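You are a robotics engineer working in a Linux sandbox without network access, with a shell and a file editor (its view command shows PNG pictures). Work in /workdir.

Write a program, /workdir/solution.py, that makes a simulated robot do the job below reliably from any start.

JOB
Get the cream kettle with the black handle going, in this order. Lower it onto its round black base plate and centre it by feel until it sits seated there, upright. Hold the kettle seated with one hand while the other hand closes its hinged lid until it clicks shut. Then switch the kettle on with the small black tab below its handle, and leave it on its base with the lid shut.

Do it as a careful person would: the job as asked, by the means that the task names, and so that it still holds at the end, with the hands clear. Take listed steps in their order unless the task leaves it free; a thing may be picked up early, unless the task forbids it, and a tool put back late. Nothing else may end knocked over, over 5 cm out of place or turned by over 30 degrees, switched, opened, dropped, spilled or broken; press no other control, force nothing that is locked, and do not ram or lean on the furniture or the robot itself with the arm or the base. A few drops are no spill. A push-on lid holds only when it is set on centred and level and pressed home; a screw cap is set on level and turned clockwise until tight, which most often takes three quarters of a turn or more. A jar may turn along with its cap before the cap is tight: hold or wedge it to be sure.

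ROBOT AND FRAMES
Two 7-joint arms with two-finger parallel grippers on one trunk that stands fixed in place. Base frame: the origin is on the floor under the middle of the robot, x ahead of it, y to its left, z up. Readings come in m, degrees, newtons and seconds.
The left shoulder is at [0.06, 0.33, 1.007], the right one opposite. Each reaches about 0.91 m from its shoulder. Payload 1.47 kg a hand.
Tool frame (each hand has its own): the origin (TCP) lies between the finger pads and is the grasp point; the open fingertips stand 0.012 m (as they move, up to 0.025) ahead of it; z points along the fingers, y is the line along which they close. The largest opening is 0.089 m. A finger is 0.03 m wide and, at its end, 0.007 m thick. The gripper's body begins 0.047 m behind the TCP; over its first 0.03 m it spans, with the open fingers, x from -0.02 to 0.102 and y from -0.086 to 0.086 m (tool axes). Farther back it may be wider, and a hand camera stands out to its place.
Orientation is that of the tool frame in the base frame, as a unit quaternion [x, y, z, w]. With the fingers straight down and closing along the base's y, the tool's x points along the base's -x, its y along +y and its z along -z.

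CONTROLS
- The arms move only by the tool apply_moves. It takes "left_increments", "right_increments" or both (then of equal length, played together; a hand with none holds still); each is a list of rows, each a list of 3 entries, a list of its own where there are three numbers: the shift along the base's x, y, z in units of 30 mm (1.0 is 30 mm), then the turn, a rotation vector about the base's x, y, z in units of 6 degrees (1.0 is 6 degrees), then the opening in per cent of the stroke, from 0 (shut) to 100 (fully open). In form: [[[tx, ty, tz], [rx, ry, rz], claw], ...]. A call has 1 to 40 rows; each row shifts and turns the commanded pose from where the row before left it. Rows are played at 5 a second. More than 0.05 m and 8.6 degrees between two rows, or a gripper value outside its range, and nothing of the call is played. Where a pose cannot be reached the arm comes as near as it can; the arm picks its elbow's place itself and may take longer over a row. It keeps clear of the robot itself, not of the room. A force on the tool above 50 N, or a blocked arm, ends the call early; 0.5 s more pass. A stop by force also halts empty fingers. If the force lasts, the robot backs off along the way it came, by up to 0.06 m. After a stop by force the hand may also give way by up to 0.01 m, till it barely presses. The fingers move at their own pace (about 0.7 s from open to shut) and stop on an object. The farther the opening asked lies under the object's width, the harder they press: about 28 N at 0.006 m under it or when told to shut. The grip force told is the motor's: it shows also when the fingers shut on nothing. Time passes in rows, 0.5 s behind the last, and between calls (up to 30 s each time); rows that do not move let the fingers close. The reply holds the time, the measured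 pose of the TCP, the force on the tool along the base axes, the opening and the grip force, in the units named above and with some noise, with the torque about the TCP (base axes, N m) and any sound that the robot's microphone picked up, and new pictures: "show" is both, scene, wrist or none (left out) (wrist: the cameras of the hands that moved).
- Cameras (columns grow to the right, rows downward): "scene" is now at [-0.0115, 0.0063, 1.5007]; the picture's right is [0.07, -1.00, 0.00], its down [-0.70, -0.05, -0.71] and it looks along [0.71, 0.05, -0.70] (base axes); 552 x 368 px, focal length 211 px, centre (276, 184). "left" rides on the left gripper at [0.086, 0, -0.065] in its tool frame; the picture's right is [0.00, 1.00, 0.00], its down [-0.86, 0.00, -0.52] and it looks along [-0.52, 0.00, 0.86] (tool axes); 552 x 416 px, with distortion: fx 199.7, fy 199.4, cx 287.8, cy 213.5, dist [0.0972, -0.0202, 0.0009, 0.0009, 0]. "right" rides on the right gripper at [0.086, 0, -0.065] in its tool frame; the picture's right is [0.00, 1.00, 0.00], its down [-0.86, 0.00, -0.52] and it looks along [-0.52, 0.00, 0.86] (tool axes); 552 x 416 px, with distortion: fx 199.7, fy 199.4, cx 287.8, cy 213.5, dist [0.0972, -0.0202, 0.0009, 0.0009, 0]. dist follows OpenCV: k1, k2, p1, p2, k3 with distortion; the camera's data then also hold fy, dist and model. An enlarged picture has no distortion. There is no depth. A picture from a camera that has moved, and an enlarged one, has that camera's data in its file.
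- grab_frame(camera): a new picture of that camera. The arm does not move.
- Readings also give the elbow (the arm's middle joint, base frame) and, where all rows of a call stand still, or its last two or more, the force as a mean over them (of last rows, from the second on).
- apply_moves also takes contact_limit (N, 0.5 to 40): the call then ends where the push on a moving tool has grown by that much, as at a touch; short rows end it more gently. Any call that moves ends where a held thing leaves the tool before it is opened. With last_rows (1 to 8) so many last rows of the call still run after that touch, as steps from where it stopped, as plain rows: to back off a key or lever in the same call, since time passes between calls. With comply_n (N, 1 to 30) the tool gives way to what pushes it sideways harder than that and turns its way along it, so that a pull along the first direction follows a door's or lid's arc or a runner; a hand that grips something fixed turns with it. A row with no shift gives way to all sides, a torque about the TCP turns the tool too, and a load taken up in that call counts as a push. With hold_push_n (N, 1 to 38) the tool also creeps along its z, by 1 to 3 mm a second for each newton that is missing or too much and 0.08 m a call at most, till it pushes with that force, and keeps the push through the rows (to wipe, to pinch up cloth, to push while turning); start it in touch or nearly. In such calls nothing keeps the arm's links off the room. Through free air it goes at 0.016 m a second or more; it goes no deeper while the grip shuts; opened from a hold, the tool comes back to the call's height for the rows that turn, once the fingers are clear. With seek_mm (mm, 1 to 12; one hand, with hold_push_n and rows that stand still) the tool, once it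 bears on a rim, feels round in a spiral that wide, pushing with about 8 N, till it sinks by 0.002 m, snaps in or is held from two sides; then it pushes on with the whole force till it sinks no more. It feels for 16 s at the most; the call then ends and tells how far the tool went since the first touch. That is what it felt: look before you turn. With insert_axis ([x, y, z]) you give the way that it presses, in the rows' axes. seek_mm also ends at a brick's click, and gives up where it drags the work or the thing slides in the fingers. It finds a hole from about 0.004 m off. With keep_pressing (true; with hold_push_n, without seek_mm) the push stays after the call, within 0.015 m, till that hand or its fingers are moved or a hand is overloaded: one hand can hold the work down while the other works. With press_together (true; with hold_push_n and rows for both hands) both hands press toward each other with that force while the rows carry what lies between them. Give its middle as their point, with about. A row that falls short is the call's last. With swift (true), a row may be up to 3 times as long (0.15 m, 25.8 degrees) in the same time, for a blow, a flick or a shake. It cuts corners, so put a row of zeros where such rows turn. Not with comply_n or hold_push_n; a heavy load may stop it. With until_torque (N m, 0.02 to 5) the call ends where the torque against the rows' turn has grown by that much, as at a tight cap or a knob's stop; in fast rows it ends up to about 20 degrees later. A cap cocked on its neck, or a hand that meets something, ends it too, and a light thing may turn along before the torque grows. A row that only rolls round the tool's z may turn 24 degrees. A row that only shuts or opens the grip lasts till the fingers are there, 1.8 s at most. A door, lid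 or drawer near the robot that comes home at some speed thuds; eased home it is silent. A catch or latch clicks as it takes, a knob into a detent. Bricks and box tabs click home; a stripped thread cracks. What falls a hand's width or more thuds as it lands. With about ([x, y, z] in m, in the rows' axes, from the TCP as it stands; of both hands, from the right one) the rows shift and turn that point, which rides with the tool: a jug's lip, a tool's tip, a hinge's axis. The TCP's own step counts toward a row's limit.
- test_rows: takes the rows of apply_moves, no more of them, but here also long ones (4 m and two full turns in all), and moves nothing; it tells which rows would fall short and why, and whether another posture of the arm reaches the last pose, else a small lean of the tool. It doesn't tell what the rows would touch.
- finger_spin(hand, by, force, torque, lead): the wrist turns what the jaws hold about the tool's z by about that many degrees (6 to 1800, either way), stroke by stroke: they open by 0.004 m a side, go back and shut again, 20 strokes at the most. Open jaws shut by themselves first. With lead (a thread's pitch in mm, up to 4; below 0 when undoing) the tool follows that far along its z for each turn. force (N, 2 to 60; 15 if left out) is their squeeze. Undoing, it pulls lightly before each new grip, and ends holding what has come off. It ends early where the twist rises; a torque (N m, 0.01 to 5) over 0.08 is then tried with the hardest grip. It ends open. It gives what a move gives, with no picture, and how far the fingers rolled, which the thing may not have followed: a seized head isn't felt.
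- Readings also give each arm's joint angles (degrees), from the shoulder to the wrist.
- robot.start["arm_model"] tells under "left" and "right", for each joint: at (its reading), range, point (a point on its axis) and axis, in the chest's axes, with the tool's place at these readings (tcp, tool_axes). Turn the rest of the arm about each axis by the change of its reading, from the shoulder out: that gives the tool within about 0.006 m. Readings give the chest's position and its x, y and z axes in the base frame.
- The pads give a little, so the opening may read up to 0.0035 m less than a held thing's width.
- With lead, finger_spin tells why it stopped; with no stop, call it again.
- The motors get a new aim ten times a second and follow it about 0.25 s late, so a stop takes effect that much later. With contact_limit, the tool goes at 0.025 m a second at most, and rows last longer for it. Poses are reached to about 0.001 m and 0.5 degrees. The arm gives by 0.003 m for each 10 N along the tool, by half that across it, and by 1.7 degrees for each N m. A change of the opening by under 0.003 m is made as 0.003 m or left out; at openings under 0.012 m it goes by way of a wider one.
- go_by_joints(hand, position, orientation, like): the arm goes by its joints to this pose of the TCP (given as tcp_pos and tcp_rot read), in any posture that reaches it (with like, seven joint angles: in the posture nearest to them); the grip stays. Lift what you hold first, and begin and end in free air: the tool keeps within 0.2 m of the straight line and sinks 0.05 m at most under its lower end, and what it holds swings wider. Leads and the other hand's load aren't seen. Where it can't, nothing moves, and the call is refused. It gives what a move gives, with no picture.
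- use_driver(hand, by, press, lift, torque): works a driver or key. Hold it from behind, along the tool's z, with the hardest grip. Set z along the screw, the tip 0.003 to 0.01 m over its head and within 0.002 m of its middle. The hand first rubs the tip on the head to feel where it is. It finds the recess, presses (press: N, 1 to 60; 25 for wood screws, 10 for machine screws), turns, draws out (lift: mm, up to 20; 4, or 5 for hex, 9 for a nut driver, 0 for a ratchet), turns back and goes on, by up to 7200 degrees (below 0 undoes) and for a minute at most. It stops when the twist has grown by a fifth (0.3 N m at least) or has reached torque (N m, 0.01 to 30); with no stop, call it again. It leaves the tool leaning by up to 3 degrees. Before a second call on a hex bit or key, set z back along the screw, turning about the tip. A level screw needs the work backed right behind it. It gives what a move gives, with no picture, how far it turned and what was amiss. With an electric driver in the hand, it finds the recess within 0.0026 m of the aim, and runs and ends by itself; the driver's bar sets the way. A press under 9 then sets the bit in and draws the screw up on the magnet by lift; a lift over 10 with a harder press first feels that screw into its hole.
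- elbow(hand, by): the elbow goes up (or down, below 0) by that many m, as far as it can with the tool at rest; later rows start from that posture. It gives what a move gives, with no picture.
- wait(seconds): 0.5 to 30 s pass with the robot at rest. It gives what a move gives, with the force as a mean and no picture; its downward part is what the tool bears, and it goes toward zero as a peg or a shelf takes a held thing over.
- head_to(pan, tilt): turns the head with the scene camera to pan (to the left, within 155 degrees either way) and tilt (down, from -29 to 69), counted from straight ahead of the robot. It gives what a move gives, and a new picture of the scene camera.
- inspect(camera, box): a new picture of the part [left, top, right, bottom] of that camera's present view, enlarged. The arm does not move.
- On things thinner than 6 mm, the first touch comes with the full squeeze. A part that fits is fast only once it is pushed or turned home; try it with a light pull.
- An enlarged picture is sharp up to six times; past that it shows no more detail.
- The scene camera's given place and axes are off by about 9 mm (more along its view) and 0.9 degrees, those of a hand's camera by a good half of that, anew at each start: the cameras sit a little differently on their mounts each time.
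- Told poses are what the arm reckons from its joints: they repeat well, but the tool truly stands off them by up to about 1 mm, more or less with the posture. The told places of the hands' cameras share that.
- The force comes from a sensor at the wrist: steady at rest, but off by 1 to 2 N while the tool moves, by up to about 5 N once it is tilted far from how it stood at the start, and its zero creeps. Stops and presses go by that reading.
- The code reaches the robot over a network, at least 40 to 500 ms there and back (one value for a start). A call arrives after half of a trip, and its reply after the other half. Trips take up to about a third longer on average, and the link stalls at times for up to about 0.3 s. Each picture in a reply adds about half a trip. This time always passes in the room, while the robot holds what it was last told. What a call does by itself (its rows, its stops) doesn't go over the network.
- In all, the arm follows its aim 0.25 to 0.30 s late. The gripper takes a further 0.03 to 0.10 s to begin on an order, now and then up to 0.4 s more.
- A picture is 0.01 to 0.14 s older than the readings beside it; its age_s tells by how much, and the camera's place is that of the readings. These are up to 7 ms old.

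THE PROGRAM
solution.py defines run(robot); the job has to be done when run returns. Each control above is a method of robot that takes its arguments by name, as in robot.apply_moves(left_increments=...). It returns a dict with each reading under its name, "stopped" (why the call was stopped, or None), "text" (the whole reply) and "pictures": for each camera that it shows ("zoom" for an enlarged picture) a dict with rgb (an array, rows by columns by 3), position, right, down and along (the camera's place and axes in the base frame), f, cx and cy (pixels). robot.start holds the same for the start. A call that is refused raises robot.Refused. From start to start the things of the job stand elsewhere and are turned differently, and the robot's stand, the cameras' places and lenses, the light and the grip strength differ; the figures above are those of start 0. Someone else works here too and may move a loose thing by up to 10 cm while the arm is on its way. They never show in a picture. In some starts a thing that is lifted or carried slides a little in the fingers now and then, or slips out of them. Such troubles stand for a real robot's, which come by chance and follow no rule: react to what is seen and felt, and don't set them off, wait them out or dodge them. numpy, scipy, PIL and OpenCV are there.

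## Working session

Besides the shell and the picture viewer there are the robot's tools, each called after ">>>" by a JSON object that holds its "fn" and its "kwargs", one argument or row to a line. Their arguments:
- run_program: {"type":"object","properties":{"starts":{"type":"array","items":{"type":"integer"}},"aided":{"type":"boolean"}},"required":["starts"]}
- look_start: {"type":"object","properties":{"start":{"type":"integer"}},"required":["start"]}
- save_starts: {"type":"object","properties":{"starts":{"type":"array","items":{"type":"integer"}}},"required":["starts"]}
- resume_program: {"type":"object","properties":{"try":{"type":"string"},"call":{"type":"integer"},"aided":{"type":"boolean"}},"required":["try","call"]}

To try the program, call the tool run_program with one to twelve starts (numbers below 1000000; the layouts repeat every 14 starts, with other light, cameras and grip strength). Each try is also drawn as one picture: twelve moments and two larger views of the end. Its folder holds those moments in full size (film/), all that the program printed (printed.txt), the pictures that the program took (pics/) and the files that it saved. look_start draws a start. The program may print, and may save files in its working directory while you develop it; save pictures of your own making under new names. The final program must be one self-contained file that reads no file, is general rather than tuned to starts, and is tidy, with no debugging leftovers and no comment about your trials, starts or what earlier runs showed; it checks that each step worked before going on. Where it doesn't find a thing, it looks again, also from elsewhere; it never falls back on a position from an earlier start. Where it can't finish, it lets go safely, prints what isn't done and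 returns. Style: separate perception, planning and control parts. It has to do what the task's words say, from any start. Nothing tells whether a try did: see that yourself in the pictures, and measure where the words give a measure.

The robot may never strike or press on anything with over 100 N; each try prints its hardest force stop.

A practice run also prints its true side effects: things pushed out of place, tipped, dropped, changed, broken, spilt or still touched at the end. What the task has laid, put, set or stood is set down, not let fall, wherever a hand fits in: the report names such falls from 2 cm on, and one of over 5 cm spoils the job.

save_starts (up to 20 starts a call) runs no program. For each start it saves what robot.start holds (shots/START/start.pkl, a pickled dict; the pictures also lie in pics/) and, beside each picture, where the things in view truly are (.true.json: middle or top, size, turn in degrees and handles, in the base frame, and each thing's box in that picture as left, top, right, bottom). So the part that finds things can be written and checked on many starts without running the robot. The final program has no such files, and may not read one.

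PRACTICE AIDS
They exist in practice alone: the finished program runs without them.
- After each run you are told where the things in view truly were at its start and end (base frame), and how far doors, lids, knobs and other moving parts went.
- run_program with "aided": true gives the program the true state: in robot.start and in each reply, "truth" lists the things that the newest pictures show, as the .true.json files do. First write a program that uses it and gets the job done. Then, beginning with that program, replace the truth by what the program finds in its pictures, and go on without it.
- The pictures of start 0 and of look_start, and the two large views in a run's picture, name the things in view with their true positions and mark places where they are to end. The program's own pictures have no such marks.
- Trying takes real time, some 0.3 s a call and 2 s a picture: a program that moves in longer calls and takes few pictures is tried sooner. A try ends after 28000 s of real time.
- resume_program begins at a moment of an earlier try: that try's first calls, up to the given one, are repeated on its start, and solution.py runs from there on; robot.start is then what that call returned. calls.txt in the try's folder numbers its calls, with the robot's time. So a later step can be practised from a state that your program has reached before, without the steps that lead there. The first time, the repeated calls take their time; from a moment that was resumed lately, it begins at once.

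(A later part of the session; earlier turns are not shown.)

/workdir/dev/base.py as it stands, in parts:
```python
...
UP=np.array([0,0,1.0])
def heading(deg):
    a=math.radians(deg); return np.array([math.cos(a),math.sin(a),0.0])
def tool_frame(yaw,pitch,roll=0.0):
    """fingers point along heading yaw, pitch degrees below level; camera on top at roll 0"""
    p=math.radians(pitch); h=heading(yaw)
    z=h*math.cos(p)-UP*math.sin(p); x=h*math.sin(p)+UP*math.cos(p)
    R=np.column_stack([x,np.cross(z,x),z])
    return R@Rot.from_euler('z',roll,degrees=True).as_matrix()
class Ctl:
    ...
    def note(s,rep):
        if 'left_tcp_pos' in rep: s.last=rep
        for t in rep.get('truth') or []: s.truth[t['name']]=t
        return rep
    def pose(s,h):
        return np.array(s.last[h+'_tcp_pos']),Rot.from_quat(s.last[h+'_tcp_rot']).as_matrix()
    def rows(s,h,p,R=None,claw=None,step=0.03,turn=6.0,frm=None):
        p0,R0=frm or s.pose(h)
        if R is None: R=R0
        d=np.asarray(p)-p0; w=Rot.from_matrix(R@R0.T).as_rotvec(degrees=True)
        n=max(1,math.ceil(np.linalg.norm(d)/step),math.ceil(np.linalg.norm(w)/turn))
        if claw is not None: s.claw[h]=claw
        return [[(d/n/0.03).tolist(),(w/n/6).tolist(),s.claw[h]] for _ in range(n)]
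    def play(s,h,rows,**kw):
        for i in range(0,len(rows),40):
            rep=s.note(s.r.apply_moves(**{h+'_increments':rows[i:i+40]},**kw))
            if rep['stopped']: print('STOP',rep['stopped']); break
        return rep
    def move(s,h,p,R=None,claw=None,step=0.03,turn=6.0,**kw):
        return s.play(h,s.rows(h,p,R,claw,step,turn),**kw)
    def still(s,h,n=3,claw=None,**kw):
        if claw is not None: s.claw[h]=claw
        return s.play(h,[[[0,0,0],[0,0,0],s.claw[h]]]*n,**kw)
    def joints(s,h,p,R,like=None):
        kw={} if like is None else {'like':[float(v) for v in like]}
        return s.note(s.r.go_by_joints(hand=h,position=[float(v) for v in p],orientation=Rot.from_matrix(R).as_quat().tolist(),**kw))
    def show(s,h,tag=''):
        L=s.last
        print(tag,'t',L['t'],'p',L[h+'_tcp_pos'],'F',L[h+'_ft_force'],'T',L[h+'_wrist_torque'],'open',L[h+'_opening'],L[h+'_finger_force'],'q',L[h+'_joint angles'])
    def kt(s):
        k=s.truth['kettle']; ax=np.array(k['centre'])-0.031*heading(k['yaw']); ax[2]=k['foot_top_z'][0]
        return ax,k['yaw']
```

View /workdir/pics/z.png

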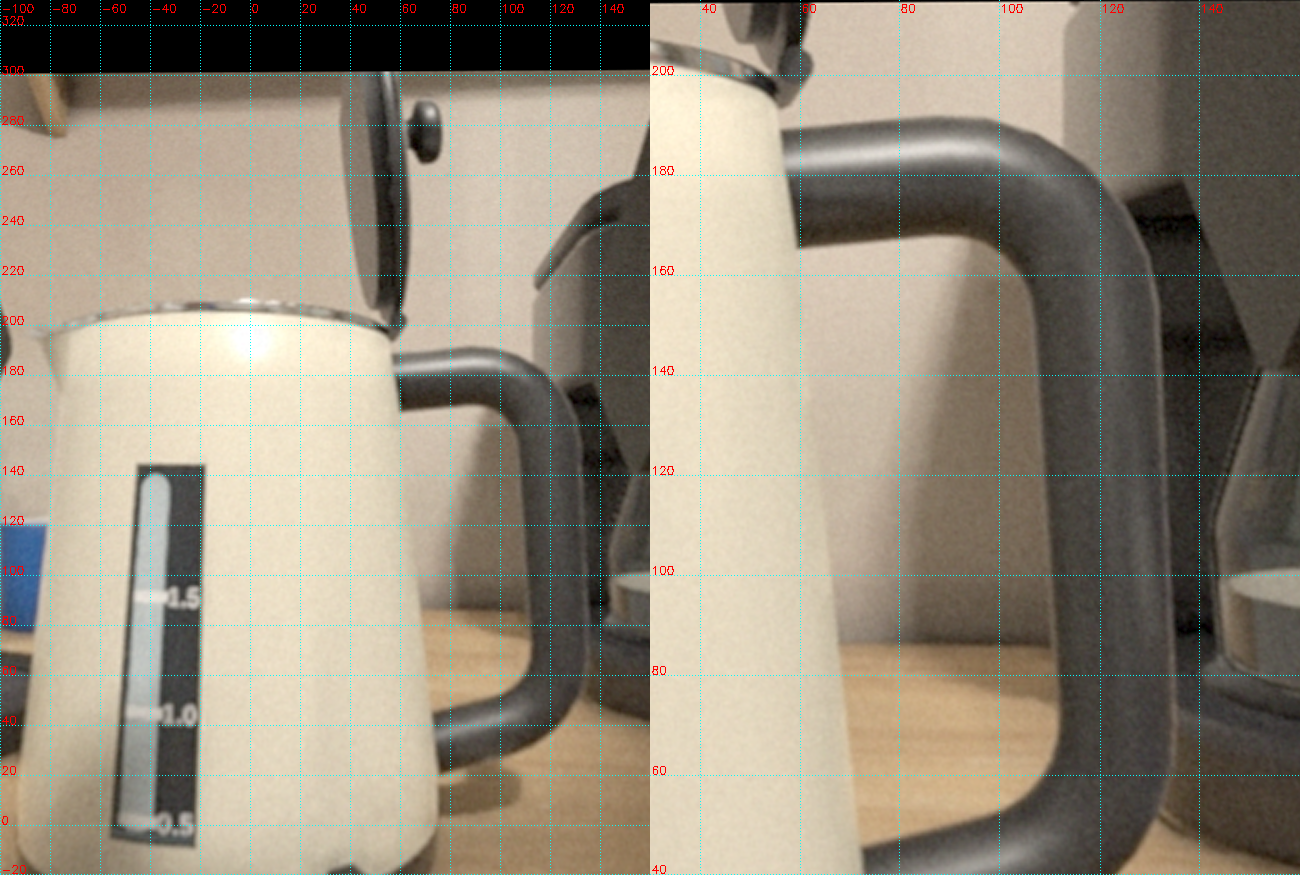

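View /workdir/pics/g.png

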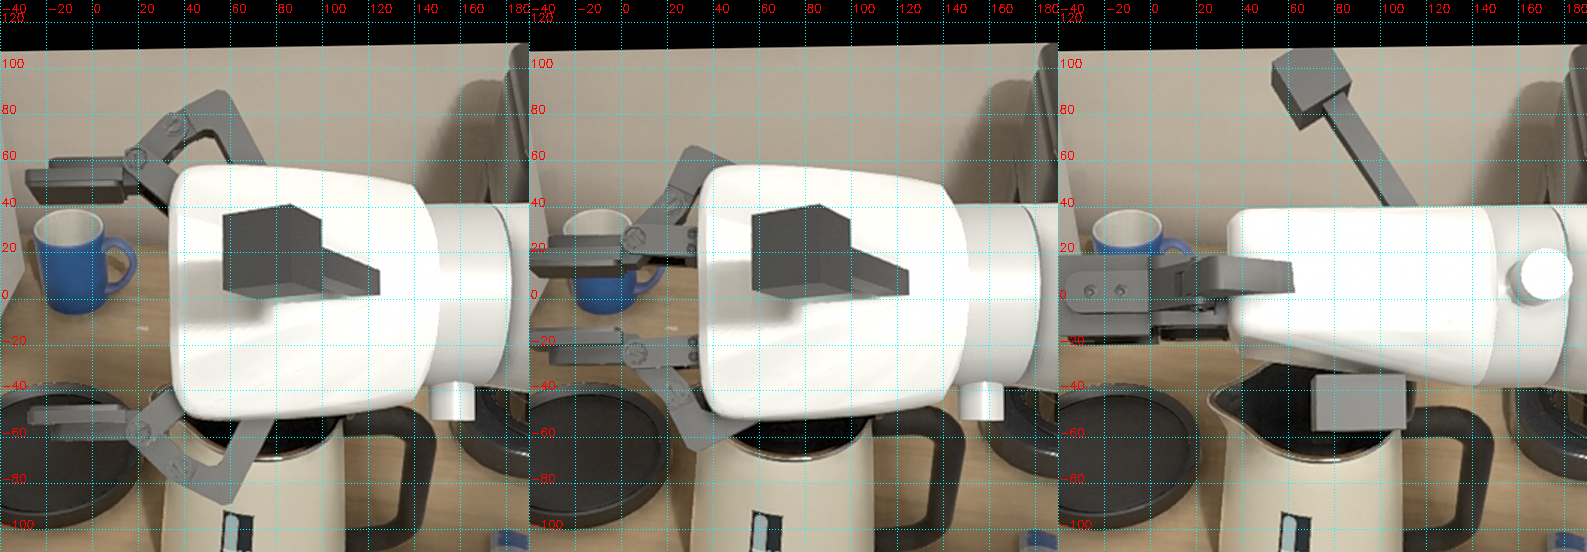

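```bash
cd /workdir/dev && cat > e3.py <<'EOF'
def kp(ax,psi,u,v,z): return ax+u*heading(psi)+v*heading(psi+90)+UP*z
def tr(c,robot,tag):
    c.note(robot.grab_frame(camera='scene')); k=c.truth['kettle']; print('   ',tag,k['centre'],k['yaw'],'tilt',k['tilt'],k['foot_top_z'])
def lift(c,robot,h,tag,H=0.05):
    c.still(h,1,claw=0); c.note(robot.wait(seconds=1)); c.show(h,tag+' gripped')
    p,R=c.pose(h)
    for k in (1,2):
        c.move(h,p+UP*H*k/2,R,step=0.005); c.note(robot.wait(seconds=1)); c.show(h,'lift'); tr(c,robot,tag)
    robot.inspect(camera='scene',box=[200,120,440,280])
    c.move(h,p,R,step=0.005); c.show(h,'down')
def run(robot):
    c=Ctl(robot); h='right'
    c.joints('left',[0.25,0.45,1.3],tool_frame(0,90,180))
    ax,psi=c.kt()
    # rim pinch on the side that faces the robot
    g=kp(ax,psi,0,-0.061,0.196-0.012); R=tool_frame(psi+180,90)
    c.joints(h,g+UP*0.15,R); c.still(h,1,claw=45); c.move(h,g,R,step=0.01); c.show(h,'rim')
    lift(c,robot,h,'rim')
    c.still(h,1,claw=45); c.move(h,g+UP*0.17,R); tr(c,robot,'after')
    # top corner
    ax,psi=c.kt()
    g=kp(ax,psi,0.112,0,0.168); R=tool_frame(psi+180,10)
    pre=g-R[:,2]*0.09
    c.move(h,pre+UP*0.2,R,claw=70); c.move(h,pre,R); c.move(h,g,R,step=0.01); c.show(h,'corner')
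    lift(c,robot,h,'corner')
    c.still(h,1,claw=70); c.move(h,pre,R); c.move(h,pre+UP*0.2,R); tr(c,robot,'after')
    # sideways
    ax,psi=c.kt()
    g=kp(ax,psi,0.127,0,0.135); R=tool_frame(psi+90+25,0)
    pre=g-R[:,2]*0.08
    c.move(h,pre+UP*0.2,R,claw=55); c.move(h,pre,R); c.move(h,g,R,step=0.01,contact_limit=6); c.show(h,'side')
    lift(c,robot,h,'side')
    c.still(h,1,claw=55); c.move(h,pre,R); tr(c,robot,'after')
EOF
cat base.py e3.py > ../solution.py
```

```text
(no output)
```

>>> {"fn": "run_program", "kwargs": {
  "starts": [4],
  "aided": true
}}

```text
start 4: the program ran to its end; ended at 80 s after 50 calls; force stops 0; side effects: none; picture: runs/005_start4/film.png
truly, at the start (base frame, m): kettle middle [0.492, 0.017, 0.958], turned -84.0 degrees; kettle base top [0.586, 0.257, 0.877], turned 96.0 degrees; kettle lid middle [0.494, -0.005, 1.116], turned to 82.0 degrees (shut 0.0, open 82.0); kettle switch middle [0.398, -0.018, 0.882], turned to 0.0 degrees (shut 0.0, open 14.0); microwave power dial middle [0.51, 0.427, 1.054], turned to 180.0 degrees (shut 0.0, open 180.0); microwave timer dial middle [0.51, 0.427, 0.957], turned to 0.0 degrees (shut 0.0, open 300.0)
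truly, at the end (base frame, m): kettle middle [0.509, 0.016, 0.958], turned -28.0 degrees; kettle base top [0.586, 0.257, 0.877], turned 96.0 degrees; kettle lid middle [0.485, 0.03, 1.062], turned to 2.9 degrees (shut 0.0, open 82.0); kettle switch middle [0.485, -0.08, 0.882], turned to 0.0 degrees (shut 0.0, open 14.0); coffee jug middle [0.691, -0.22, 0.966], turned 180.0 degrees; coffee machine switch middle [0.635, -0.278, 0.878], turned to -7.0 degrees (shut -7.0, open 7.0); tea towel middle [0.478, -0.271, 0.863], its own corners [[0.402, -0.381, 0.861], [0.409, -0.382, 0.863], [0.408, -0.374, 0.864], [0.405, -0.372, 0.866]], 27% lying open; coffee machine middle [0.752, -0.22, 1.007], turned -90.0 degrees; coffee machine lid middle [0.758, -0.219, 1.166], turned to -0.0 degrees (shut 0.0, open 100.0); microwave power dial middle [0.51, 0.427, 1.054], turned to 180.0 degrees (shut 0.0, open 180.0); kettle base middle [0.586, 0.257, 0.871], turned 96.0 degrees; microwave timer dial middle [0.51, 0.427, 0.957], turned to 0.0 degrees (shut 0.0, open 300.0); mug middle [0.48, -0.52, 0.907], turned -10.0 degrees
truly, parts that move: kettle lid turns from 0 (shut) to 82 (open) degrees: 82 at the start, 2.9 to 82 on the way, 2.9 at the end; kettle switch turns from 0 (shut) to 14 (open) degrees: 0 at the start, 0 to 0 on the way, 0 at the end; microwave power dial turns from 0 (shut) to 180 (open) degrees: 180 at the start, 180 to 180 on the way, 180 at the end; microwave timer dial turns from 0 (shut) to 300 (open) degrees: 0 at the start, 0 to 0 on the way, 0 at the end; coffee machine lid turns from 0 (shut) to 100 (open) degrees: -0 at the start, -0 to -0 on the way, -0 at the end; coffee machine switch turns from -7 (shut) to 7 (open) degrees: -7 at the start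, -7 to -7 on the way, -7 at the end
14.0] T [0.1, 0.83, 0.0] open 0.0112 23.9 q [55.0, 8.8, -10.6, 90.0, 1.4, 81.4, -51.5]
    rim [0.503, 0.028, 0.976] -37.0 tilt 5 [0.867, 1.085]
lift t 24.1 p [0.4303, 0.04, 1.0943] F [0.1, -0.7, -14.1] T [0.16, 0.83, 0.0] open 0.0112 23.5 q [54.1, 10.2, -10.6, 83.5, 2.1, 87.0, -52.3]
    rim [0.505, 0.027, 1.002] -37.0 tilt 6 [0.891, 1.113]
down t 27.3 p [0.4291, 0.0404, 1.0455] F [-1.3, 0.7, -10.3] T [0.06, 0.76, 0.03] open 0.0081 23.9 q [53.9, 9.7, -9.8, 92.1, 1.8, 79.4, -51.6]
    after [0.508, 0.028, 0.958] -37.0 tilt 0 [0.86, 1.056]
STOP stopped in row 7 (right hand): the arm was blocked (forearm on something outside); the commanded pose is now the measured one
corner t 40.0 p [0.5589, -0.0254, 1.1386] F [0.3, -1.6, 0.5] T [0.09, -0.02, -0.11] open 0.0619 0.0 q [7.7, 57.4, 13.2, 19.9, 48.9, 122.4, -93.2]
corner gripped t 42.8 p [0.559, -0.0253, 1.1377] F [0.3, -1.4, 0.3] T [0.09, 0.0, -0.09] open 0.0 18.3 q [7.7, 57.2, 13.3, 20.3, 48.7, 122.3, -93.4]
lift t 45.4 p [0.5583, -0.0253, 1.1418] F [0.3, -1.3, 0.1] T [0.09, 0.02, -0.07] open 0.0 18.6 q [7.2, 56.4, 15.0, 21.4, 47.7, 121.8, -92.9]
    corner [0.508, 0.028, 0.958] -37.0 tilt 0 [0.86, 1.056]
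lift t 48.4 p [0.5564, -0.0256, 1.1485] F [0.0, -1.3, 0.3] T [0.09, -0.03, -0.11] open 0.0 18.8 q [6.9, 55.9, 16.2, 21.4, 47.0, 121.7, -92.2]
    corner [0.508, 0.028, 0.958] -37.0 tilt 0 [0.86, 1.056]
down t 49.8 p [0.5589, -0.026, 1.1382] F [-0.4, -1.3, -0.1] T [0.12, -0.01, -0.14] open 0.0 19.4 q [6.5, 54.2, 15.3, 25.8, 46.7, 120.4, -95.5]
    after [0.508, 0.028, 0.958] -37.0 tilt 0 [0.86, 1.056]
side t 63.6 p [0.5847, -0.0309, 0.9954] F [0.3, -0.5, 0.5] T [-0.07, 0.01, 0.07] open 0.0493 0.1 q [-4.2, 20.7, 14.7, 119.0, 103.5, 72.1, -142.1]
side gripped t 66.4 p [0.5832, -0.0294, 0.9945] F [-2.0, 0.6, 0.6] T [-0.16, -0.48, 0.17] open 0.0241 24.0 q [-4.2, 20.7, 14.8, 119.1, 103.4, 72.2, -143.1]
lift t 70.1 p [0.5851, -0.0319, 1.0199] F [2.8, -1.9, -8.4] T [-0.5, -0.83, 0.04] open 0.0277 23.8 q [-4.4, 17.6, 14.8, 119.0, 103.2, 71.7, -139.5]
    side [0.514, 0.018, 0.971] -32.0 tilt 7 [0.857, 1.084]
lift t 73.5 p [0.5829, -0.0288, 1.0434] F [0.7, -0.7, -13.6] T [-0.65, -1.09, 0.12] open 0.0305 23.9 q [-4.2, 14.9, 15.1, 118.7, 102.4, 71.2, -136.8]
    side [0.514, 0.013, 0.984] -29.0 tilt 14 [0.857, 1.111]
down t 76.4 p [0.586, -0.0333, 1.0022] F [2.6, -6.8, 0.6] T [0.09, -0.59, 0.29] open 0.0232 23.9 q [-4.7, 21.0, 14.5, 118.4, 103.4, 74.1, -142.2]
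    after [0.509, 0.016, 0.958] -28.0 tilt 0 [0.86, 1.056]
```

```bash
cd /workdir; head -8 runs/005_start4/printed.txt; cat runs/005_start4/calls.txt | head -8
```

```text
rim t 13.5 p [0.4273, 0.0409, 1.0426] F [-3.6, -2.5, 1.3] T [-0.22, -0.35, -0.16] open 0.04 0.2 q [55.6, 8.3, -10.8, 94.7, 0.6, 76.8, -50.9]
rim gripped t 16.3 p [0.4287, 0.0397, 1.0421] F [2.4, -1.3, -0.5] T [-0.09, 0.63, 0.02] open 0.0064 23.4 q [54.9, 9.3, -11.0, 93.2, 2.2, 78.4, -52.1]
lift t 19.7 p [0.4272, 0.0413, 1.0669] F [-0.1, -0.3, -14.0] T [0.1, 0.83, 0.0] open 0.0112 23.9 q [55.0, 8.8, -10.6, 90.0, 1.4, 81.4, -51.5]
    rim [0.503, 0.028, 0.976] -37.0 tilt 5 [0.867, 1.085]
lift t 24.1 p [0.4303, 0.04, 1.0943] F [0.1, -0.7, -14.1] T [0.16, 0.83, 0.0] open 0.0112 23.5 q [54.1, 10.2, -10.6, 83.5, 2.1, 87.0, -52.3]
    rim [0.505, 0.027, 1.002] -37.0 tilt 6 [0.891, 1.113]
down t 27.3 p [0.4291, 0.0404, 1.0455] F [-1.3, 0.7, -10.3] T [0.06, 0.76, 0.03] open 0.0081 23.9 q [53.9, 9.7, -9.8, 92.1, 1.8, 79.4, -51.6]
    after [0.508, 0.028, 0.958] -37.0 tilt 0 [0.86, 1.056]
1 6.2 s go_by_joints
2 8.7 s go_by_joints
3 9.9 s apply_moves
4 13.5 s apply_moves
5 14.7 s apply_moves
6 16.3 s wait
7 18.1 s apply_moves
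8 19.7 s wait
```

View /workdir/runs/005_start4/film.png

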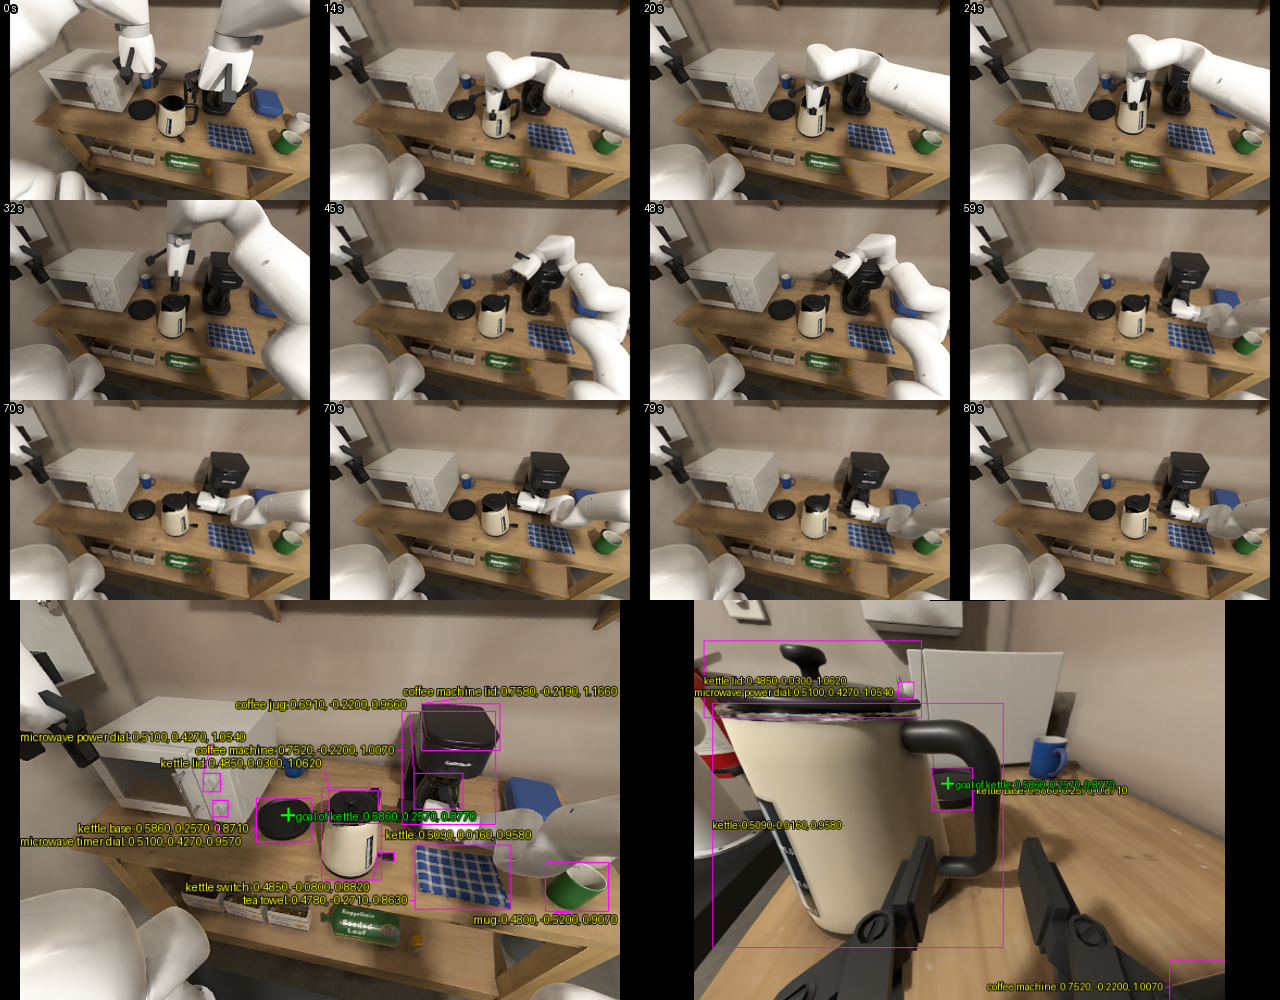

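```bash
cd /workdir/dev && cat > kin.py <<'EOF'
def turn_matrices(axis, angle):
    """Rotations about one unit axis by an array of angles (radians)."""
    K=np.array([[0,-axis[2],axis[1]],[axis[2],0,-axis[0]],[-axis[1],axis[0],0]])
    a=np.asarray(angle)[...,None,None]
    return np.eye(3)+np.sin(a)*K+(1-np.cos(a))*(K@K)
class Arm:
    def __init__(s,start,h):
        m=start['arm_model'][h]; C=np.array(start['chest axes']).T; c=np.array(start['chest position'])
        s.at=np.array(m['at']); s.lo,s.hi=np.array(m['range']).T
        s.point=np.array(m['point'])@C.T+c; s.axis=np.array(m['axis'])@C.T; s.axis/=np.linalg.norm(s.axis,axis=1)[:,None]
        s.tcp=C@np.array(m['tcp'])+c; s.tool=Rot.from_matrix(C@np.array(m['tool_axes']).T).as_matrix()
    def fk(s,q):
        q=np.atleast_2d(q); n=len(q); R=np.tile(np.eye(3),(n,1,1)); t=np.zeros((n,3)); P=[];A=[]
        for i in range(7):
            P.append(R@s.point[i]+t); A.append(R@s.axis[i])
            R=R@turn_matrices(s.axis[i],np.radians(q[:,i]-s.at[i])); t=P[-1]-R@s.point[i]
        return R@s.tcp+t,R@s.tool,np.stack(P,1),np.stack(A,1)
    def ik(s,q,p,R,iters=40,W=None):
        q=np.array(np.atleast_2d(q),float)
        for _ in range(iters):
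            x,X,P,A=s.fk(q)
            e=np.concatenate([p-x,0.3*Rot.from_matrix(R@X.transpose(0,2,1)).as_rotvec()],1)
            J=np.concatenate([np.cross(A,x[:,None]-P),0.3*A],2).transpose(0,2,1)
            if W is not None: J=J*W
            dq=(J.transpose(0,2,1)@np.linalg.solve(J@J.transpose(0,2,1)+2e-4*np.eye(6),e[...,None]))[...,0]
            if W is not None: dq=dq*W
            dq*=np.minimum(1,0.4/np.maximum(1e-9,np.abs(dq).max(1)))[:,None]
            q=np.clip(q+np.degrees(dq),s.lo,s.hi)
        return q,np.linalg.norm(e,axis=1)
EOF
cat > t1.py <<'EOF'
exec(open('base.py').read()); exec(open('kin.py').read())
st=pickle.load(open('../shots/4/start.pkl','rb')); a=Arm(st,'right')
def track(q0,q1,n=10):
    p0,R0,_,_=a.fk(q0); p1,R1,_,_=a.fk(q1); w=Rot.from_matrix(R1[0]@R0[0].T).as_rotvec(); q=np.array([q0])
    for k in range(1,n+1):
        q,e=a.ik(q,p0+(p1-p0)*k/n,Rot.from_rotvec(w*k/n).as_matrix()@R0,5)
    print(p0,p1); print(' pred',q.round(1)); print(' true',q1)
track([-3.4,0.7,-5.2,94.7,63.4,100.8,-101.0],[-2.5,6.2,-4.1,116.7,62.6,86.5,-125.1])
track([-2.5,6.2,-4.1,116.7,62.6,86.5,-125.1],[4.3,7.8,2.1,121.7,70.0,73.7,-126.6])
track([4.3,7.8,2.1,121.7,70.0,73.7,-126.6],[3.9,2.8,2.0,118.8,68.3,76.9,-119.3])
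track([43.3,-22.7,-0.4,126.5,98.6,58.0,-151.3],[44.7,-22.6,-1.6,126.2,98.1,57.8,-60.9])
a=Arm(st,'left')
track([51.4,-28.2,14.8,126.1,-27.5,71.4,-102.1],[47.8,-23.7,23.8,140.2,-42.2,57.4,-81.1])
for h in ('left','right'):
    a=Arm(st,h); x,X,P,A=a.fk(np.zeros(7)); print(h,x,X,P,A,sep='\n')
EOF
python3 t1.py
```

```text
[[ 0.5114 -0.166   1.2268]] [[ 0.5112 -0.1659  1.0272]]
 pred [[  -2.4    6.2   -4.3  116.7   62.6   86.5 -125.1]]
 true [-2.5, 6.2, -4.1, 116.7, 62.6, 86.5, -125.1]
[[ 0.5112 -0.1659  1.0272]] [[ 0.5028 -0.0766  0.9857]]
 pred [[   4.5    7.8    1.9  121.7   70.    73.7 -126.6]]
 true [4.3, 7.8, 2.1, 121.7, 70.0, 73.7, -126.6]
[[ 0.5028 -0.0766  0.9857]] [[ 0.5028 -0.0759  1.0455]]
 pred [[   4.1    2.8    1.8  118.8   68.3   76.9 -119.3]]
 true [3.9, 2.8, 2.0, 118.8, 68.3, 76.9, -119.3]
[[0.2996 0.1202 1.2695]] [[0.2998 0.1201 1.271 ]]
 pred [[ 45.8 -22.6  -2.4 126.2  97.9  57.4 -61. ]]
 true [44.7, -22.6, -1.6, 126.2, 98.1, 57.8, -60.9]
[[0.3003 0.0204 1.1203]] [[0.3001 0.0002 1.02  ]]
 pred [[ 48.1 -23.7  23.6 140.2 -42.3  57.5 -81. ]]
 true [47.8, -23.7, 23.8, 140.2, -42.2, 57.4, -81.1]
left
[[-0.0411  0.3301  1.8892]]
[[[-1.      0.0001  0.    ]
  [-0.0001 -1.      0.0002]
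  [ 0.      0.0002  1.    ]]]
[[[ 0.0599  0.33    1.0069]
  [ 0.0599  0.33    1.0069]
  [ 0.0599  0.33    1.2998]
  [ 0.1124  0.33    1.2999]
  [ 0.0349  0.33    1.6425]
  [ 0.0349  0.33    1.6425]
  [-0.041   0.3301  1.7394]]]
[[[ 0.      0.     -1.    ]
  [-0.      1.      0.    ]
  [ 0.      0.     -1.    ]
  [ 0.0001  1.     -0.0001]
  [-0.     -0.0001 -1.    ]
  [-0.      1.     -0.0001]
  [-0.     -0.0002 -1.    ]]]
right
[[-0.041  -0.3301  1.8892]]
[[[-1.      0.      0.0001]
  [-0.     -1.      0.0001]
  [ 0.0001  0.0001  1.    ]]]
[[[ 0.0599 -0.33    1.0069]
  [ 0.0599 -0.33    1.0069]
  [ 0.06   -0.33    1.2999]
  [ 0.1124 -0.3301  1.2999]
  [ 0.035  -0.33    1.6424]
  [ 0.035  -0.33    1.6424]
  [-0.041  -0.33    1.7394]]]
[[[ 0.      0.      1.    ]
  [ 0.0001  1.      0.    ]
  [ 0.0001 -0.      1.    ]
  [ 0.0001  1.     -0.    ]
  [ 0.0001 -0.      1.    ]
  [ 0.0001  1.     -0.    ]
  [ 0.0001  0.0001  1.    ]]]
```

```bash
cd /workdir/dev && cat > e4.py <<'EOF'
def kp(ax,psi,u,v,z): return ax+u*heading(psi)+v*heading(psi+90)+UP*z
def tr(c,robot,tag):
    c.note(robot.grab_frame(camera='scene')); k=c.truth['kettle']; print('   ',tag,k['centre'],k['yaw'],'tilt',k['tilt'],k['foot_top_z'],'lid',c.truth['kettle lid']['now'], 'sw',c.truth.get('kettle switch',{}).get('centre'))
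def run(robot):
    c=Ctl(robot); h='right'; arm=Arm(robot.start,h)
    c.move('left',[0.3,0.35,1.35])
    ax,psi=c.kt()
    z=heading(psi+90); x=heading(psi); R=np.column_stack([x,np.cross(z,x),z])
    g=kp(ax,psi,0.092,0.008,0.113); pre=g-z*0.07
    rng=np.random.default_rng(0)
    q,e=arm.ik(rng.uniform(-1,1,(300,7))*[60,40,60,60,170,80,170]+[0,0,0,100,0,40,0],pre,R,60)
    _,_,P,_=arm.fk(q); ok=(e<1e-4)&(P[:,4,2]>pre[2]+0.02)&(np.abs(q[:,[0,2]]).max(1)<90)
    q=q[ok]; m=np.minimum(q-arm.lo,arm.hi-q).min(1); q=q[np.argmax(m)]; print(q)
    for dz in np.linspace(0,0.15,6): q,e=arm.ik(q,pre+UP*dz,R,8)
    c.move(h,[0.28,-0.2,1.3])
    c.joints(h,pre+UP*0.15-z*0.02,R,like=q[0]); c.show(h,'above')
    c.move(h,pre,R,claw=40,show='both'); c.show(h,'pre')
    c.move(h,g,R,step=0.01,contact_limit=5,show='both'); c.show(h,'in')
    c.still(h,3,claw=100,show='both'); c.show(h,'open'); tr(c,robot,'open')
    for dz in (0.01,0.02,0.035,0.05):
        c.move(h,g+UP*dz,R,step=0.005); c.note(robot.wait(seconds=0.5)); c.show(h,'lift'); tr(c,robot,str(dz))
    robot.inspect(camera='scene',box=[200,120,440,280]); robot.grab_frame(camera=h)
    for roll in (5,10):
        R2=Rot.from_rotvec(z*np.radians(roll)).as_matrix()@R
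        c.move(h,g+UP*0.05,R2,turn=2); c.note(robot.wait(seconds=0.5)); c.show(h,'roll'); tr(c,robot,str(roll))
    robot.inspect(camera='scene',box=[200,120,440,280]); robot.grab_frame(camera=h)
EOF
cat base.py kin.py e4.py > ../solution.py
```

```text
(no output)
```

>>> {"fn": "run_program", "kwargs": {
  "starts": [4],
  "aided": true
}}

```text
start 4: the program ran to its end; ended at 31 s after 29 calls; force stops 0; side effects: kettle is still touched; picture: runs/006_start4/film.png
truly, at the start (base frame, m): kettle middle [0.492, 0.017, 0.958], turned -84.0 degrees; kettle base top [0.586, 0.257, 0.877], turned 96.0 degrees; kettle lid middle [0.494, -0.005, 1.116], turned to 82.0 degrees (shut 0.0, open 82.0); kettle switch middle [0.398, -0.018, 0.882], turned to 0.0 degrees (shut 0.0, open 14.0); microwave power dial middle [0.51, 0.427, 1.054], turned to 180.0 degrees (shut 0.0, open 180.0); microwave timer dial middle [0.51, 0.427, 0.957], turned to 0.0 degrees (shut 0.0, open 300.0)
truly, at the end (base frame, m): kettle middle [0.487, 0.016, 1.011], turned -82.0 degrees; kettle base top [0.586, 0.257, 0.877], turned 96.0 degrees; kettle lid middle [0.496, -0.018, 1.167], turned to 81.9 degrees (shut 0.0, open 82.0); kettle switch middle [0.392, -0.014, 0.936], turned to 0.0 degrees (shut 0.0, open 14.0); coffee jug middle [0.691, -0.22, 0.966], turned 180.0 degrees; tea towel middle [0.478, -0.271, 0.863], its own corners [[0.402, -0.381, 0.861], [0.409, -0.382, 0.863], [0.408, -0.374, 0.864], [0.405, -0.372, 0.866]], 27% lying open; coffee machine switch middle [0.635, -0.278, 0.878], turned to -7.0 degrees (shut -7.0, open 7.0); coffee machine middle [0.752, -0.22, 1.007], turned -90.0 degrees; coffee machine lid middle [0.758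, -0.219, 1.166], turned to -0.0 degrees (shut 0.0, open 100.0); kettle base middle [0.586, 0.257, 0.871], turned 96.0 degrees; microwave power dial middle [0.51, 0.427, 1.054], turned to 180.0 degrees (shut 0.0, open 180.0)
truly, parts that move: kettle lid turns from 0 (shut) to 82 (open) degrees: 82 at the start, 81.7 to 82 on the way, 81.9 at the end; kettle switch turns from 0 (shut) to 14 (open) degrees: 0 at the start, 0 to 0 on the way, 0 at the end; microwave power dial turns from 0 (shut) to 180 (open) degrees: 180 at the start, 180 to 180 on the way, 180 at the end; microwave timer dial turns from 0 (shut) to 300 (open) degrees: 0 at the start, 0 to 0 on the way, 0 at the end; coffee machine lid turns from 0 (shut) to 100 (open) degrees: -0 at the start, -0 to -0 on the way, -0 at the end; coffee machine switch turns from -7 (shut) to 7 (open) degrees: -7 at the start, -7 to -7 on the way, -7 at the end
[ -32.1367  -71.8496   85.4019  146.8752 -122.4513   13.3282  -71.9032]
above t 7.3 p [0.4167, -0.0529, 1.1228] F [0.5, 0.9, 0.5] T [-0.01, 0.07, -0.15] open 0.0888 0.0 q [-26.6, -71.0, 58.3, 140.2, -133.0, -3.6, -83.6]
pre t 9.2 p [0.4366, -0.0489, 0.9731] F [0.6, 1.1, 0.4] T [0.0, 0.05, -0.14] open 0.0361 0.2 q [-30.5, -61.6, 85.0, 148.9, -117.3, 21.8, -82.4]
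in t 12.7 p [0.5066, -0.0426, 0.9728] F [1.3, 0.9, 0.9] T [-0.02, 0.13, -0.11] open 0.0361 0.1 q [-48.1, -54.5, 91.8, 139.3, -128.8, 27.9, -76.8]
open t 14.8 p [0.5063, -0.0426, 0.9714] F [0.6, 4.0, -7.1] T [-0.04, -0.05, -0.2] open 0.0876 0.1 q [-48.2, -54.4, 91.9, 139.3, -129.1, 27.8, -76.9]
    open [0.49, 0.015, 0.958] -85.0 tilt 0 [0.86, 1.056] lid 81.9 sw [0.396, -0.018, 0.882]
lift t 17.4 p [0.5067, -0.0436, 0.9824] F [0.2, 0.5, -10.7] T [-0.64, -0.1, -0.15] open 0.0885 0.1 q [-47.2, -54.2, 89.8, 139.2, -129.7, 26.8, -78.0]
    0.01 [0.49, 0.012, 0.963] -85.0 tilt 3 [0.859, 1.068] lid 81.8 sw [0.395, -0.025, 0.89]
lift t 19.8 p [0.5062, -0.0421, 0.9918] F [0.7, 0.8, -13.5] T [-0.94, -0.22, -0.1] open 0.0885 0.1 q [-46.2, -54.1, 88.3, 139.1, -130.0, 26.3, -78.6]
    0.02 [0.489, 0.013, 0.973] -85.0 tilt 3 [0.869, 1.077] lid 81.8 sw [0.396, -0.023, 0.898]
lift t 22.4 p [0.5061, -0.043, 1.0077] F [0.8, 0.6, -13.8] T [-0.94, -0.29, -0.08] open 0.0876 0.1 q [-44.7, -53.2, 85.0, 138.7, -130.6, 24.3, -79.5]
    0.035 [0.487, 0.013, 0.986] -82.0 tilt 5 [0.877, 1.094] lid 81.7 sw [0.394, -0.029, 0.914]
lift t 25.1 p [0.5062, -0.0433, 1.0233] F [0.5, 1.4, -13.5] T [-0.94, -0.26, -0.2] open 0.0876 0.2 q [-43.4, -52.7, 82.1, 138.1, -131.5, 22.5, -80.7]
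    0.05 [0.488, 0.013, 1.001] -82.0 tilt 5 [0.893, 1.109] lid 81.7 sw [0.394, -0.03, 0.93]
roll t 27.9 p [0.5068, -0.0423, 1.0224] F [1.2, 0.8, -13.6] T [-0.98, -0.28, -0.09] open 0.0876 0.2 q [-43.2, -50.7, 82.4, 138.5, -131.0, 24.2, -77.8]
    5 [0.488, 0.016, 1.005] -82.0 tilt 1 [0.905, 1.105] lid 81.7 sw [0.394, -0.022, 0.931]
roll t 30.3 p [0.506, -0.043, 1.0236] F [0.7, 1.3, -13.6] T [-1.03, -0.27, -0.17] open 0.0876 0.2 q [-42.7, -50.0, 81.9, 138.7, -130.1, 24.4, -74.5]
    10 [0.487, 0.016, 1.011] -82.0 tilt 5 [0.902, 1.12] lid 81.9 sw [0.392, -0.014, 0.936]
```

```bash
cd /workdir; cat > dev/mont.py <<'EOF'
import sys,cv2,numpy as np,glob
# usage: mont.py cols width files...
cols=int(sys.argv[1]); w=int(sys.argv[2]); fs=sys.argv[3:]
ims=[]
for f in fs:
    im=cv2.imread(f); hh=int(w*0.76); s=min(w/im.shape[1],hh/im.shape[0]); im=cv2.resize(im,None,fx=s,fy=s,interpolation=cv2.INTER_AREA if s<1 else cv2.INTER_CUBIC)
    o=np.zeros((hh,w,3),'u1'); o[:im.shape[0],:im.shape[1]]=im[:hh,:w]; cv2.putText(o,f.split('/')[-1][:-4],(3,14),0,.5,(0,255,255),1); ims.append(o)
while len(ims)%cols: ims.append(np.zeros_like(ims[0]))
cv2.imwrite('/workdir/pics/z.png',np.vstack([np.hstack(ims[i:i+cols]) for i in range(0,len(ims),cols)]))
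EOF
P=runs/006_start4/pics; python3 dev/mont.py 3 480 $(ls $P/*right.png | tail -n +2 | sed -n '1p;2p;3p;4p') $(ls $P/*zoom.png)
```

```text
(no output)
```

View /workdir/pics/z.png

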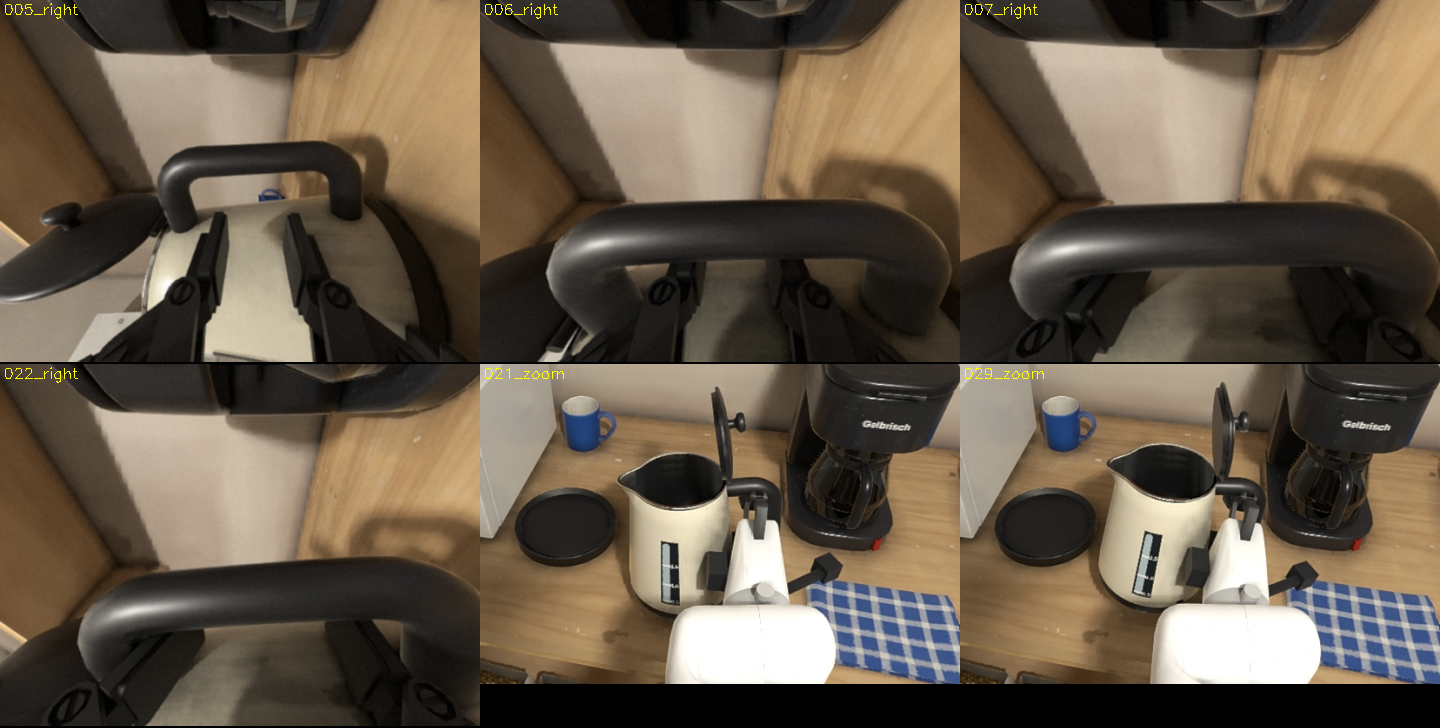

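```bash
cd /workdir/dev && tail -5 ../runs/006_start4/calls.txt; cat > e5.py <<'EOF'
def kp(ax,psi,u,v,z): return ax+u*heading(psi)+v*heading(psi+90)+UP*z
def tr(c,robot,tag):
    c.note(robot.grab_frame(camera='scene')); k=c.truth['kettle']; b=c.truth['kettle base']; print('   ',tag,k['centre'],k['yaw'],'tilt',k['tilt'],k['foot_top_z'],'base',b.get('centre',b.get('top')),b['yaw'])
def run(robot):
    c=Ctl(robot); h='right'; c.claw[h]=100
    z=heading(6); x=heading(-84); R=Rot.from_rotvec(z*np.radians(5.5)).as_matrix()@np.column_stack([x,np.cross(z,x),z])
    p=c.pose(h)[0]; c.move(h,p,R,turn=2); tr(c,robot,'held')
    B=np.array([0.586,0.257,0.877])
    ax,psi=c.kt(); k=c.truth['kettle']; ax[2]=k['centre'][2]-0.098
    T=p+(B-ax); c.move(h,T+UP*0.02,R,step=0.015); tr(c,robot,'over')
    ax,psi=c.kt(); k=c.truth['kettle']; ax[2]=k['centre'][2]-0.098
    T=c.pose(h)[0]+(B-ax); print('T',T)
    for off in ([0,0],[0,0.004],[0,0.008],[0,-0.008],[0.008,0]):
        O=np.array(off+[0]); c.move(h,T+O+UP*0.015,R,step=0.005); print('offset',off)
        for dz in (0.009,0.006,0.003,0,-0.003,-0.006,-0.009):
            c.play(h,c.rows(h,T+O+UP*dz,R,step=0.005)+[[[0,0,0],[0,0,0],100]]*3)
            L=c.last; print('  ',dz,np.array(L['right_tcp_pos'])-T,L.get('right_mean force'),L['right_wrist_torque'])
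        tr(c,robot,'down')
        c.move(h,T+O+UP*0.015,R,step=0.005); tr(c,robot,'up')
EOF
cat base.py kin.py e5.py > ../solution.py
```

```text
25 29.2 s apply_moves
26 30.3 s wait
27 30.4 s grab_frame
28 30.6 s inspect
29 30.7 s grab_frame
```

>>> {"fn": "resume_program", "kwargs": {
  "try": "006_start4",
  "call": 29,
  "aided": true
}}

```text
start 4: the program ran to its end; ended at 105 s after 59 calls; force stops 0; side effects: kettle is still touched; picture: runs/007_start4/film.png
truly, at the start (base frame, m): kettle middle [0.492, 0.017, 0.958], turned -84.0 degrees; kettle base top [0.586, 0.257, 0.877], turned 96.0 degrees; kettle lid middle [0.494, -0.005, 1.116], turned to 82.0 degrees (shut 0.0, open 82.0); kettle switch middle [0.398, -0.018, 0.882], turned to 0.0 degrees (shut 0.0, open 14.0); microwave power dial middle [0.51, 0.427, 1.054], turned to 180.0 degrees (shut 0.0, open 180.0); microwave timer dial middle [0.51, 0.427, 0.957], turned to 0.0 degrees (shut 0.0, open 300.0)
truly, at the end (base frame, m): kettle middle [0.6, 0.228, 0.975], turned -78.0 degrees; kettle base top [0.588, 0.254, 0.877], turned 96.0 degrees; kettle lid middle [0.603, 0.207, 1.134], turned to 81.9 degrees (shut 0.0, open 82.0); kettle switch middle [0.512, 0.184, 0.898], turned to 0.0 degrees (shut 0.0, open 14.0); kettle base middle [0.588, 0.254, 0.871], turned 96.0 degrees; microwave timer dial middle [0.51, 0.427, 0.957], turned to 0.0 degrees (shut 0.0, open 300.0); mug middle [0.85, 0.282, 0.907], turned -90.0 degrees; microwave power dial middle [0.51, 0.427, 1.054], turned to 180.0 degrees (shut 0.0, open 180.0); coffee jug middle [0.691, -0.22, 0.966], turned 180.0 degrees; coffee machine middle [0.752, -0.22, 1.007], turned -90.0 degrees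; coffee machine lid middle [0.758, -0.219, 1.166], turned to -0.0 degrees (shut 0.0, open 100.0)
truly, parts that move: kettle lid turns from 0 (shut) to 82 (open) degrees: 82 at the start, 81.7 to 82 on the way, 81.9 at the end; kettle switch turns from 0 (shut) to 14 (open) degrees: 0 at the start, 0 to 0 on the way, 0 at the end; microwave power dial turns from 0 (shut) to 180 (open) degrees: 180 at the start, 180 to 180 on the way, 180 at the end; microwave timer dial turns from 0 (shut) to 300 (open) degrees: 0 at the start, 0 to 0 on the way, 0 at the end; coffee machine lid turns from 0 (shut) to 100 (open) degrees: -0 at the start, -0 to -0 on the way, -0 at the end; coffee machine switch turns from -7 (shut) to 7 (open) degrees: -7 at the start, -7 to -7 on the way, -7 at the end
0.0016] [-0.33, 0.51, -0.43] [-0.81, -0.02, -0.18]
   -0.009 [ 0.0007  0.0031 -0.0048] [0.03, -0.47, 7.83] [-0.69, 0.01, -0.11]
    down [0.587, 0.228, 0.975] -76.0 tilt 1 [0.874, 1.075] base [0.586, 0.257, 0.871] 96.0
    up [0.592, 0.232, 0.979] -84.0 tilt 1 [0.88, 1.079] base [0.586, 0.257, 0.871] 96.0
offset [0, 0.008]
   0.009 [0.0001 0.0084 0.0089] [0.77, 0.81, -13.7] [-1.0, -0.2, -0.1]
   0.006 [-0.0003  0.007   0.0054] [0.77, 1.41, -13.5] [-1.0, -0.17, -0.19]
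   0.003 [0.0002 0.0084 0.0041] [0.64, 1.07, -13.57] [-1.01, -0.25, -0.05]
   0 [-0.0005  0.0078 -0.0002] [0.32, 0.13, -12.46] [-0.93, -0.2, -0.1]
   -0.003 [ 0.0004  0.0072 -0.001 ] [0.47, -0.3, -10.38] [-0.84, -0.19, -0.09]
   -0.006 [ 0.0014  0.0073 -0.0011] [0.74, -1.96, -3.92] [-0.67, -0.05, -0.11]
   -0.009 [ 0.0011  0.0074 -0.0026] [0.97, -1.87, 5.19] [-0.76, -0.03, -0.12]
    down [0.593, 0.233, 0.975] -81.0 tilt 1 [0.874, 1.075] base [0.586, 0.258, 0.871] 96.0
    up [0.59, 0.237, 0.976] -82.0 tilt 1 [0.876, 1.077] base [0.586, 0.259, 0.871] 96.0
offset [0, -0.008]
   0.009 [ 0.0002 -0.0077  0.0091] [0.38, 0.98, -13.79] [-0.99, -0.23, -0.18]
   0.006 [-0.0001 -0.0076  0.0059] [0.69, 0.94, -13.37] [-1.0, -0.17, -0.13]
   0.003 [-0.0003 -0.0085  0.003 ] [0.55, 1.18, -13.52] [-1.0, -0.25, -0.18]
   0 [ 0.0002 -0.0076  0.0009] [-0.13, 1.84, -12.22] [-0.82, -0.17, -0.1]
   -0.003 [ 0.0003 -0.0075  0.    ] [-0.31, 3.89, -8.06] [-0.58, -0.04, -0.14]
   -0.006 [-0.     -0.0076 -0.0018] [-0.02, 4.68, -3.26] [-0.34, -0.02, -0.14]
   -0.009 [ 0.0001 -0.0073 -0.005 ] [-1.17, 4.55, 1.13] [-0.2, 0.04, -0.15]
    down [0.594, 0.219, 0.975] -81.0 tilt 2 [0.874, 1.076] base [0.586, 0.258, 0.872] 96.0
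    up [0.595, 0.216, 0.976] -83.0 tilt 1 [0.876, 1.076] base [0.588, 0.253, 0.871] 96.0
offset [0.008, 0]
   0.009 [0.0081 0.0005 0.0089] [0.72, 0.95, -13.38] [-1.01, -0.19, -0.11]
   0.006 [ 0.0082 -0.0003  0.0061] [0.75, 0.96, -13.35] [-1.0, -0.11, -0.12]
   0.003 [ 0.0078 -0.0005  0.0032] [0.65, 0.97, -13.32] [-0.99, -0.24, -0.15]
   0 [0.0085 0.0002 0.002 ] [-0.38, -0.75, -10.82] [-0.79, -0.16, -0.02]
   -0.003 [ 0.0083 -0.0001  0.001 ] [1.14, 0.52, -2.73] [-0.66, 0.03, -0.11]
   -0.006 [ 0.0085 -0.0007 -0.0026] [0.14, -0.2, 5.16] [-0.81, 0.03, -0.06]
   -0.009 [ 0.0085 -0.0007 -0.0074] [0.3, -0.4, 6.47] [-0.74, 0.02, -0.13]
    down [0.601, 0.225, 0.975] -77.0 tilt 1 [0.874, 1.076] base [0.588, 0.254, 0.871] 96.0
    up [0.6, 0.228, 0.975] -78.0 tilt 1 [0.876, 1.075] base [0.588, 0.254, 0.871] 96.0
```

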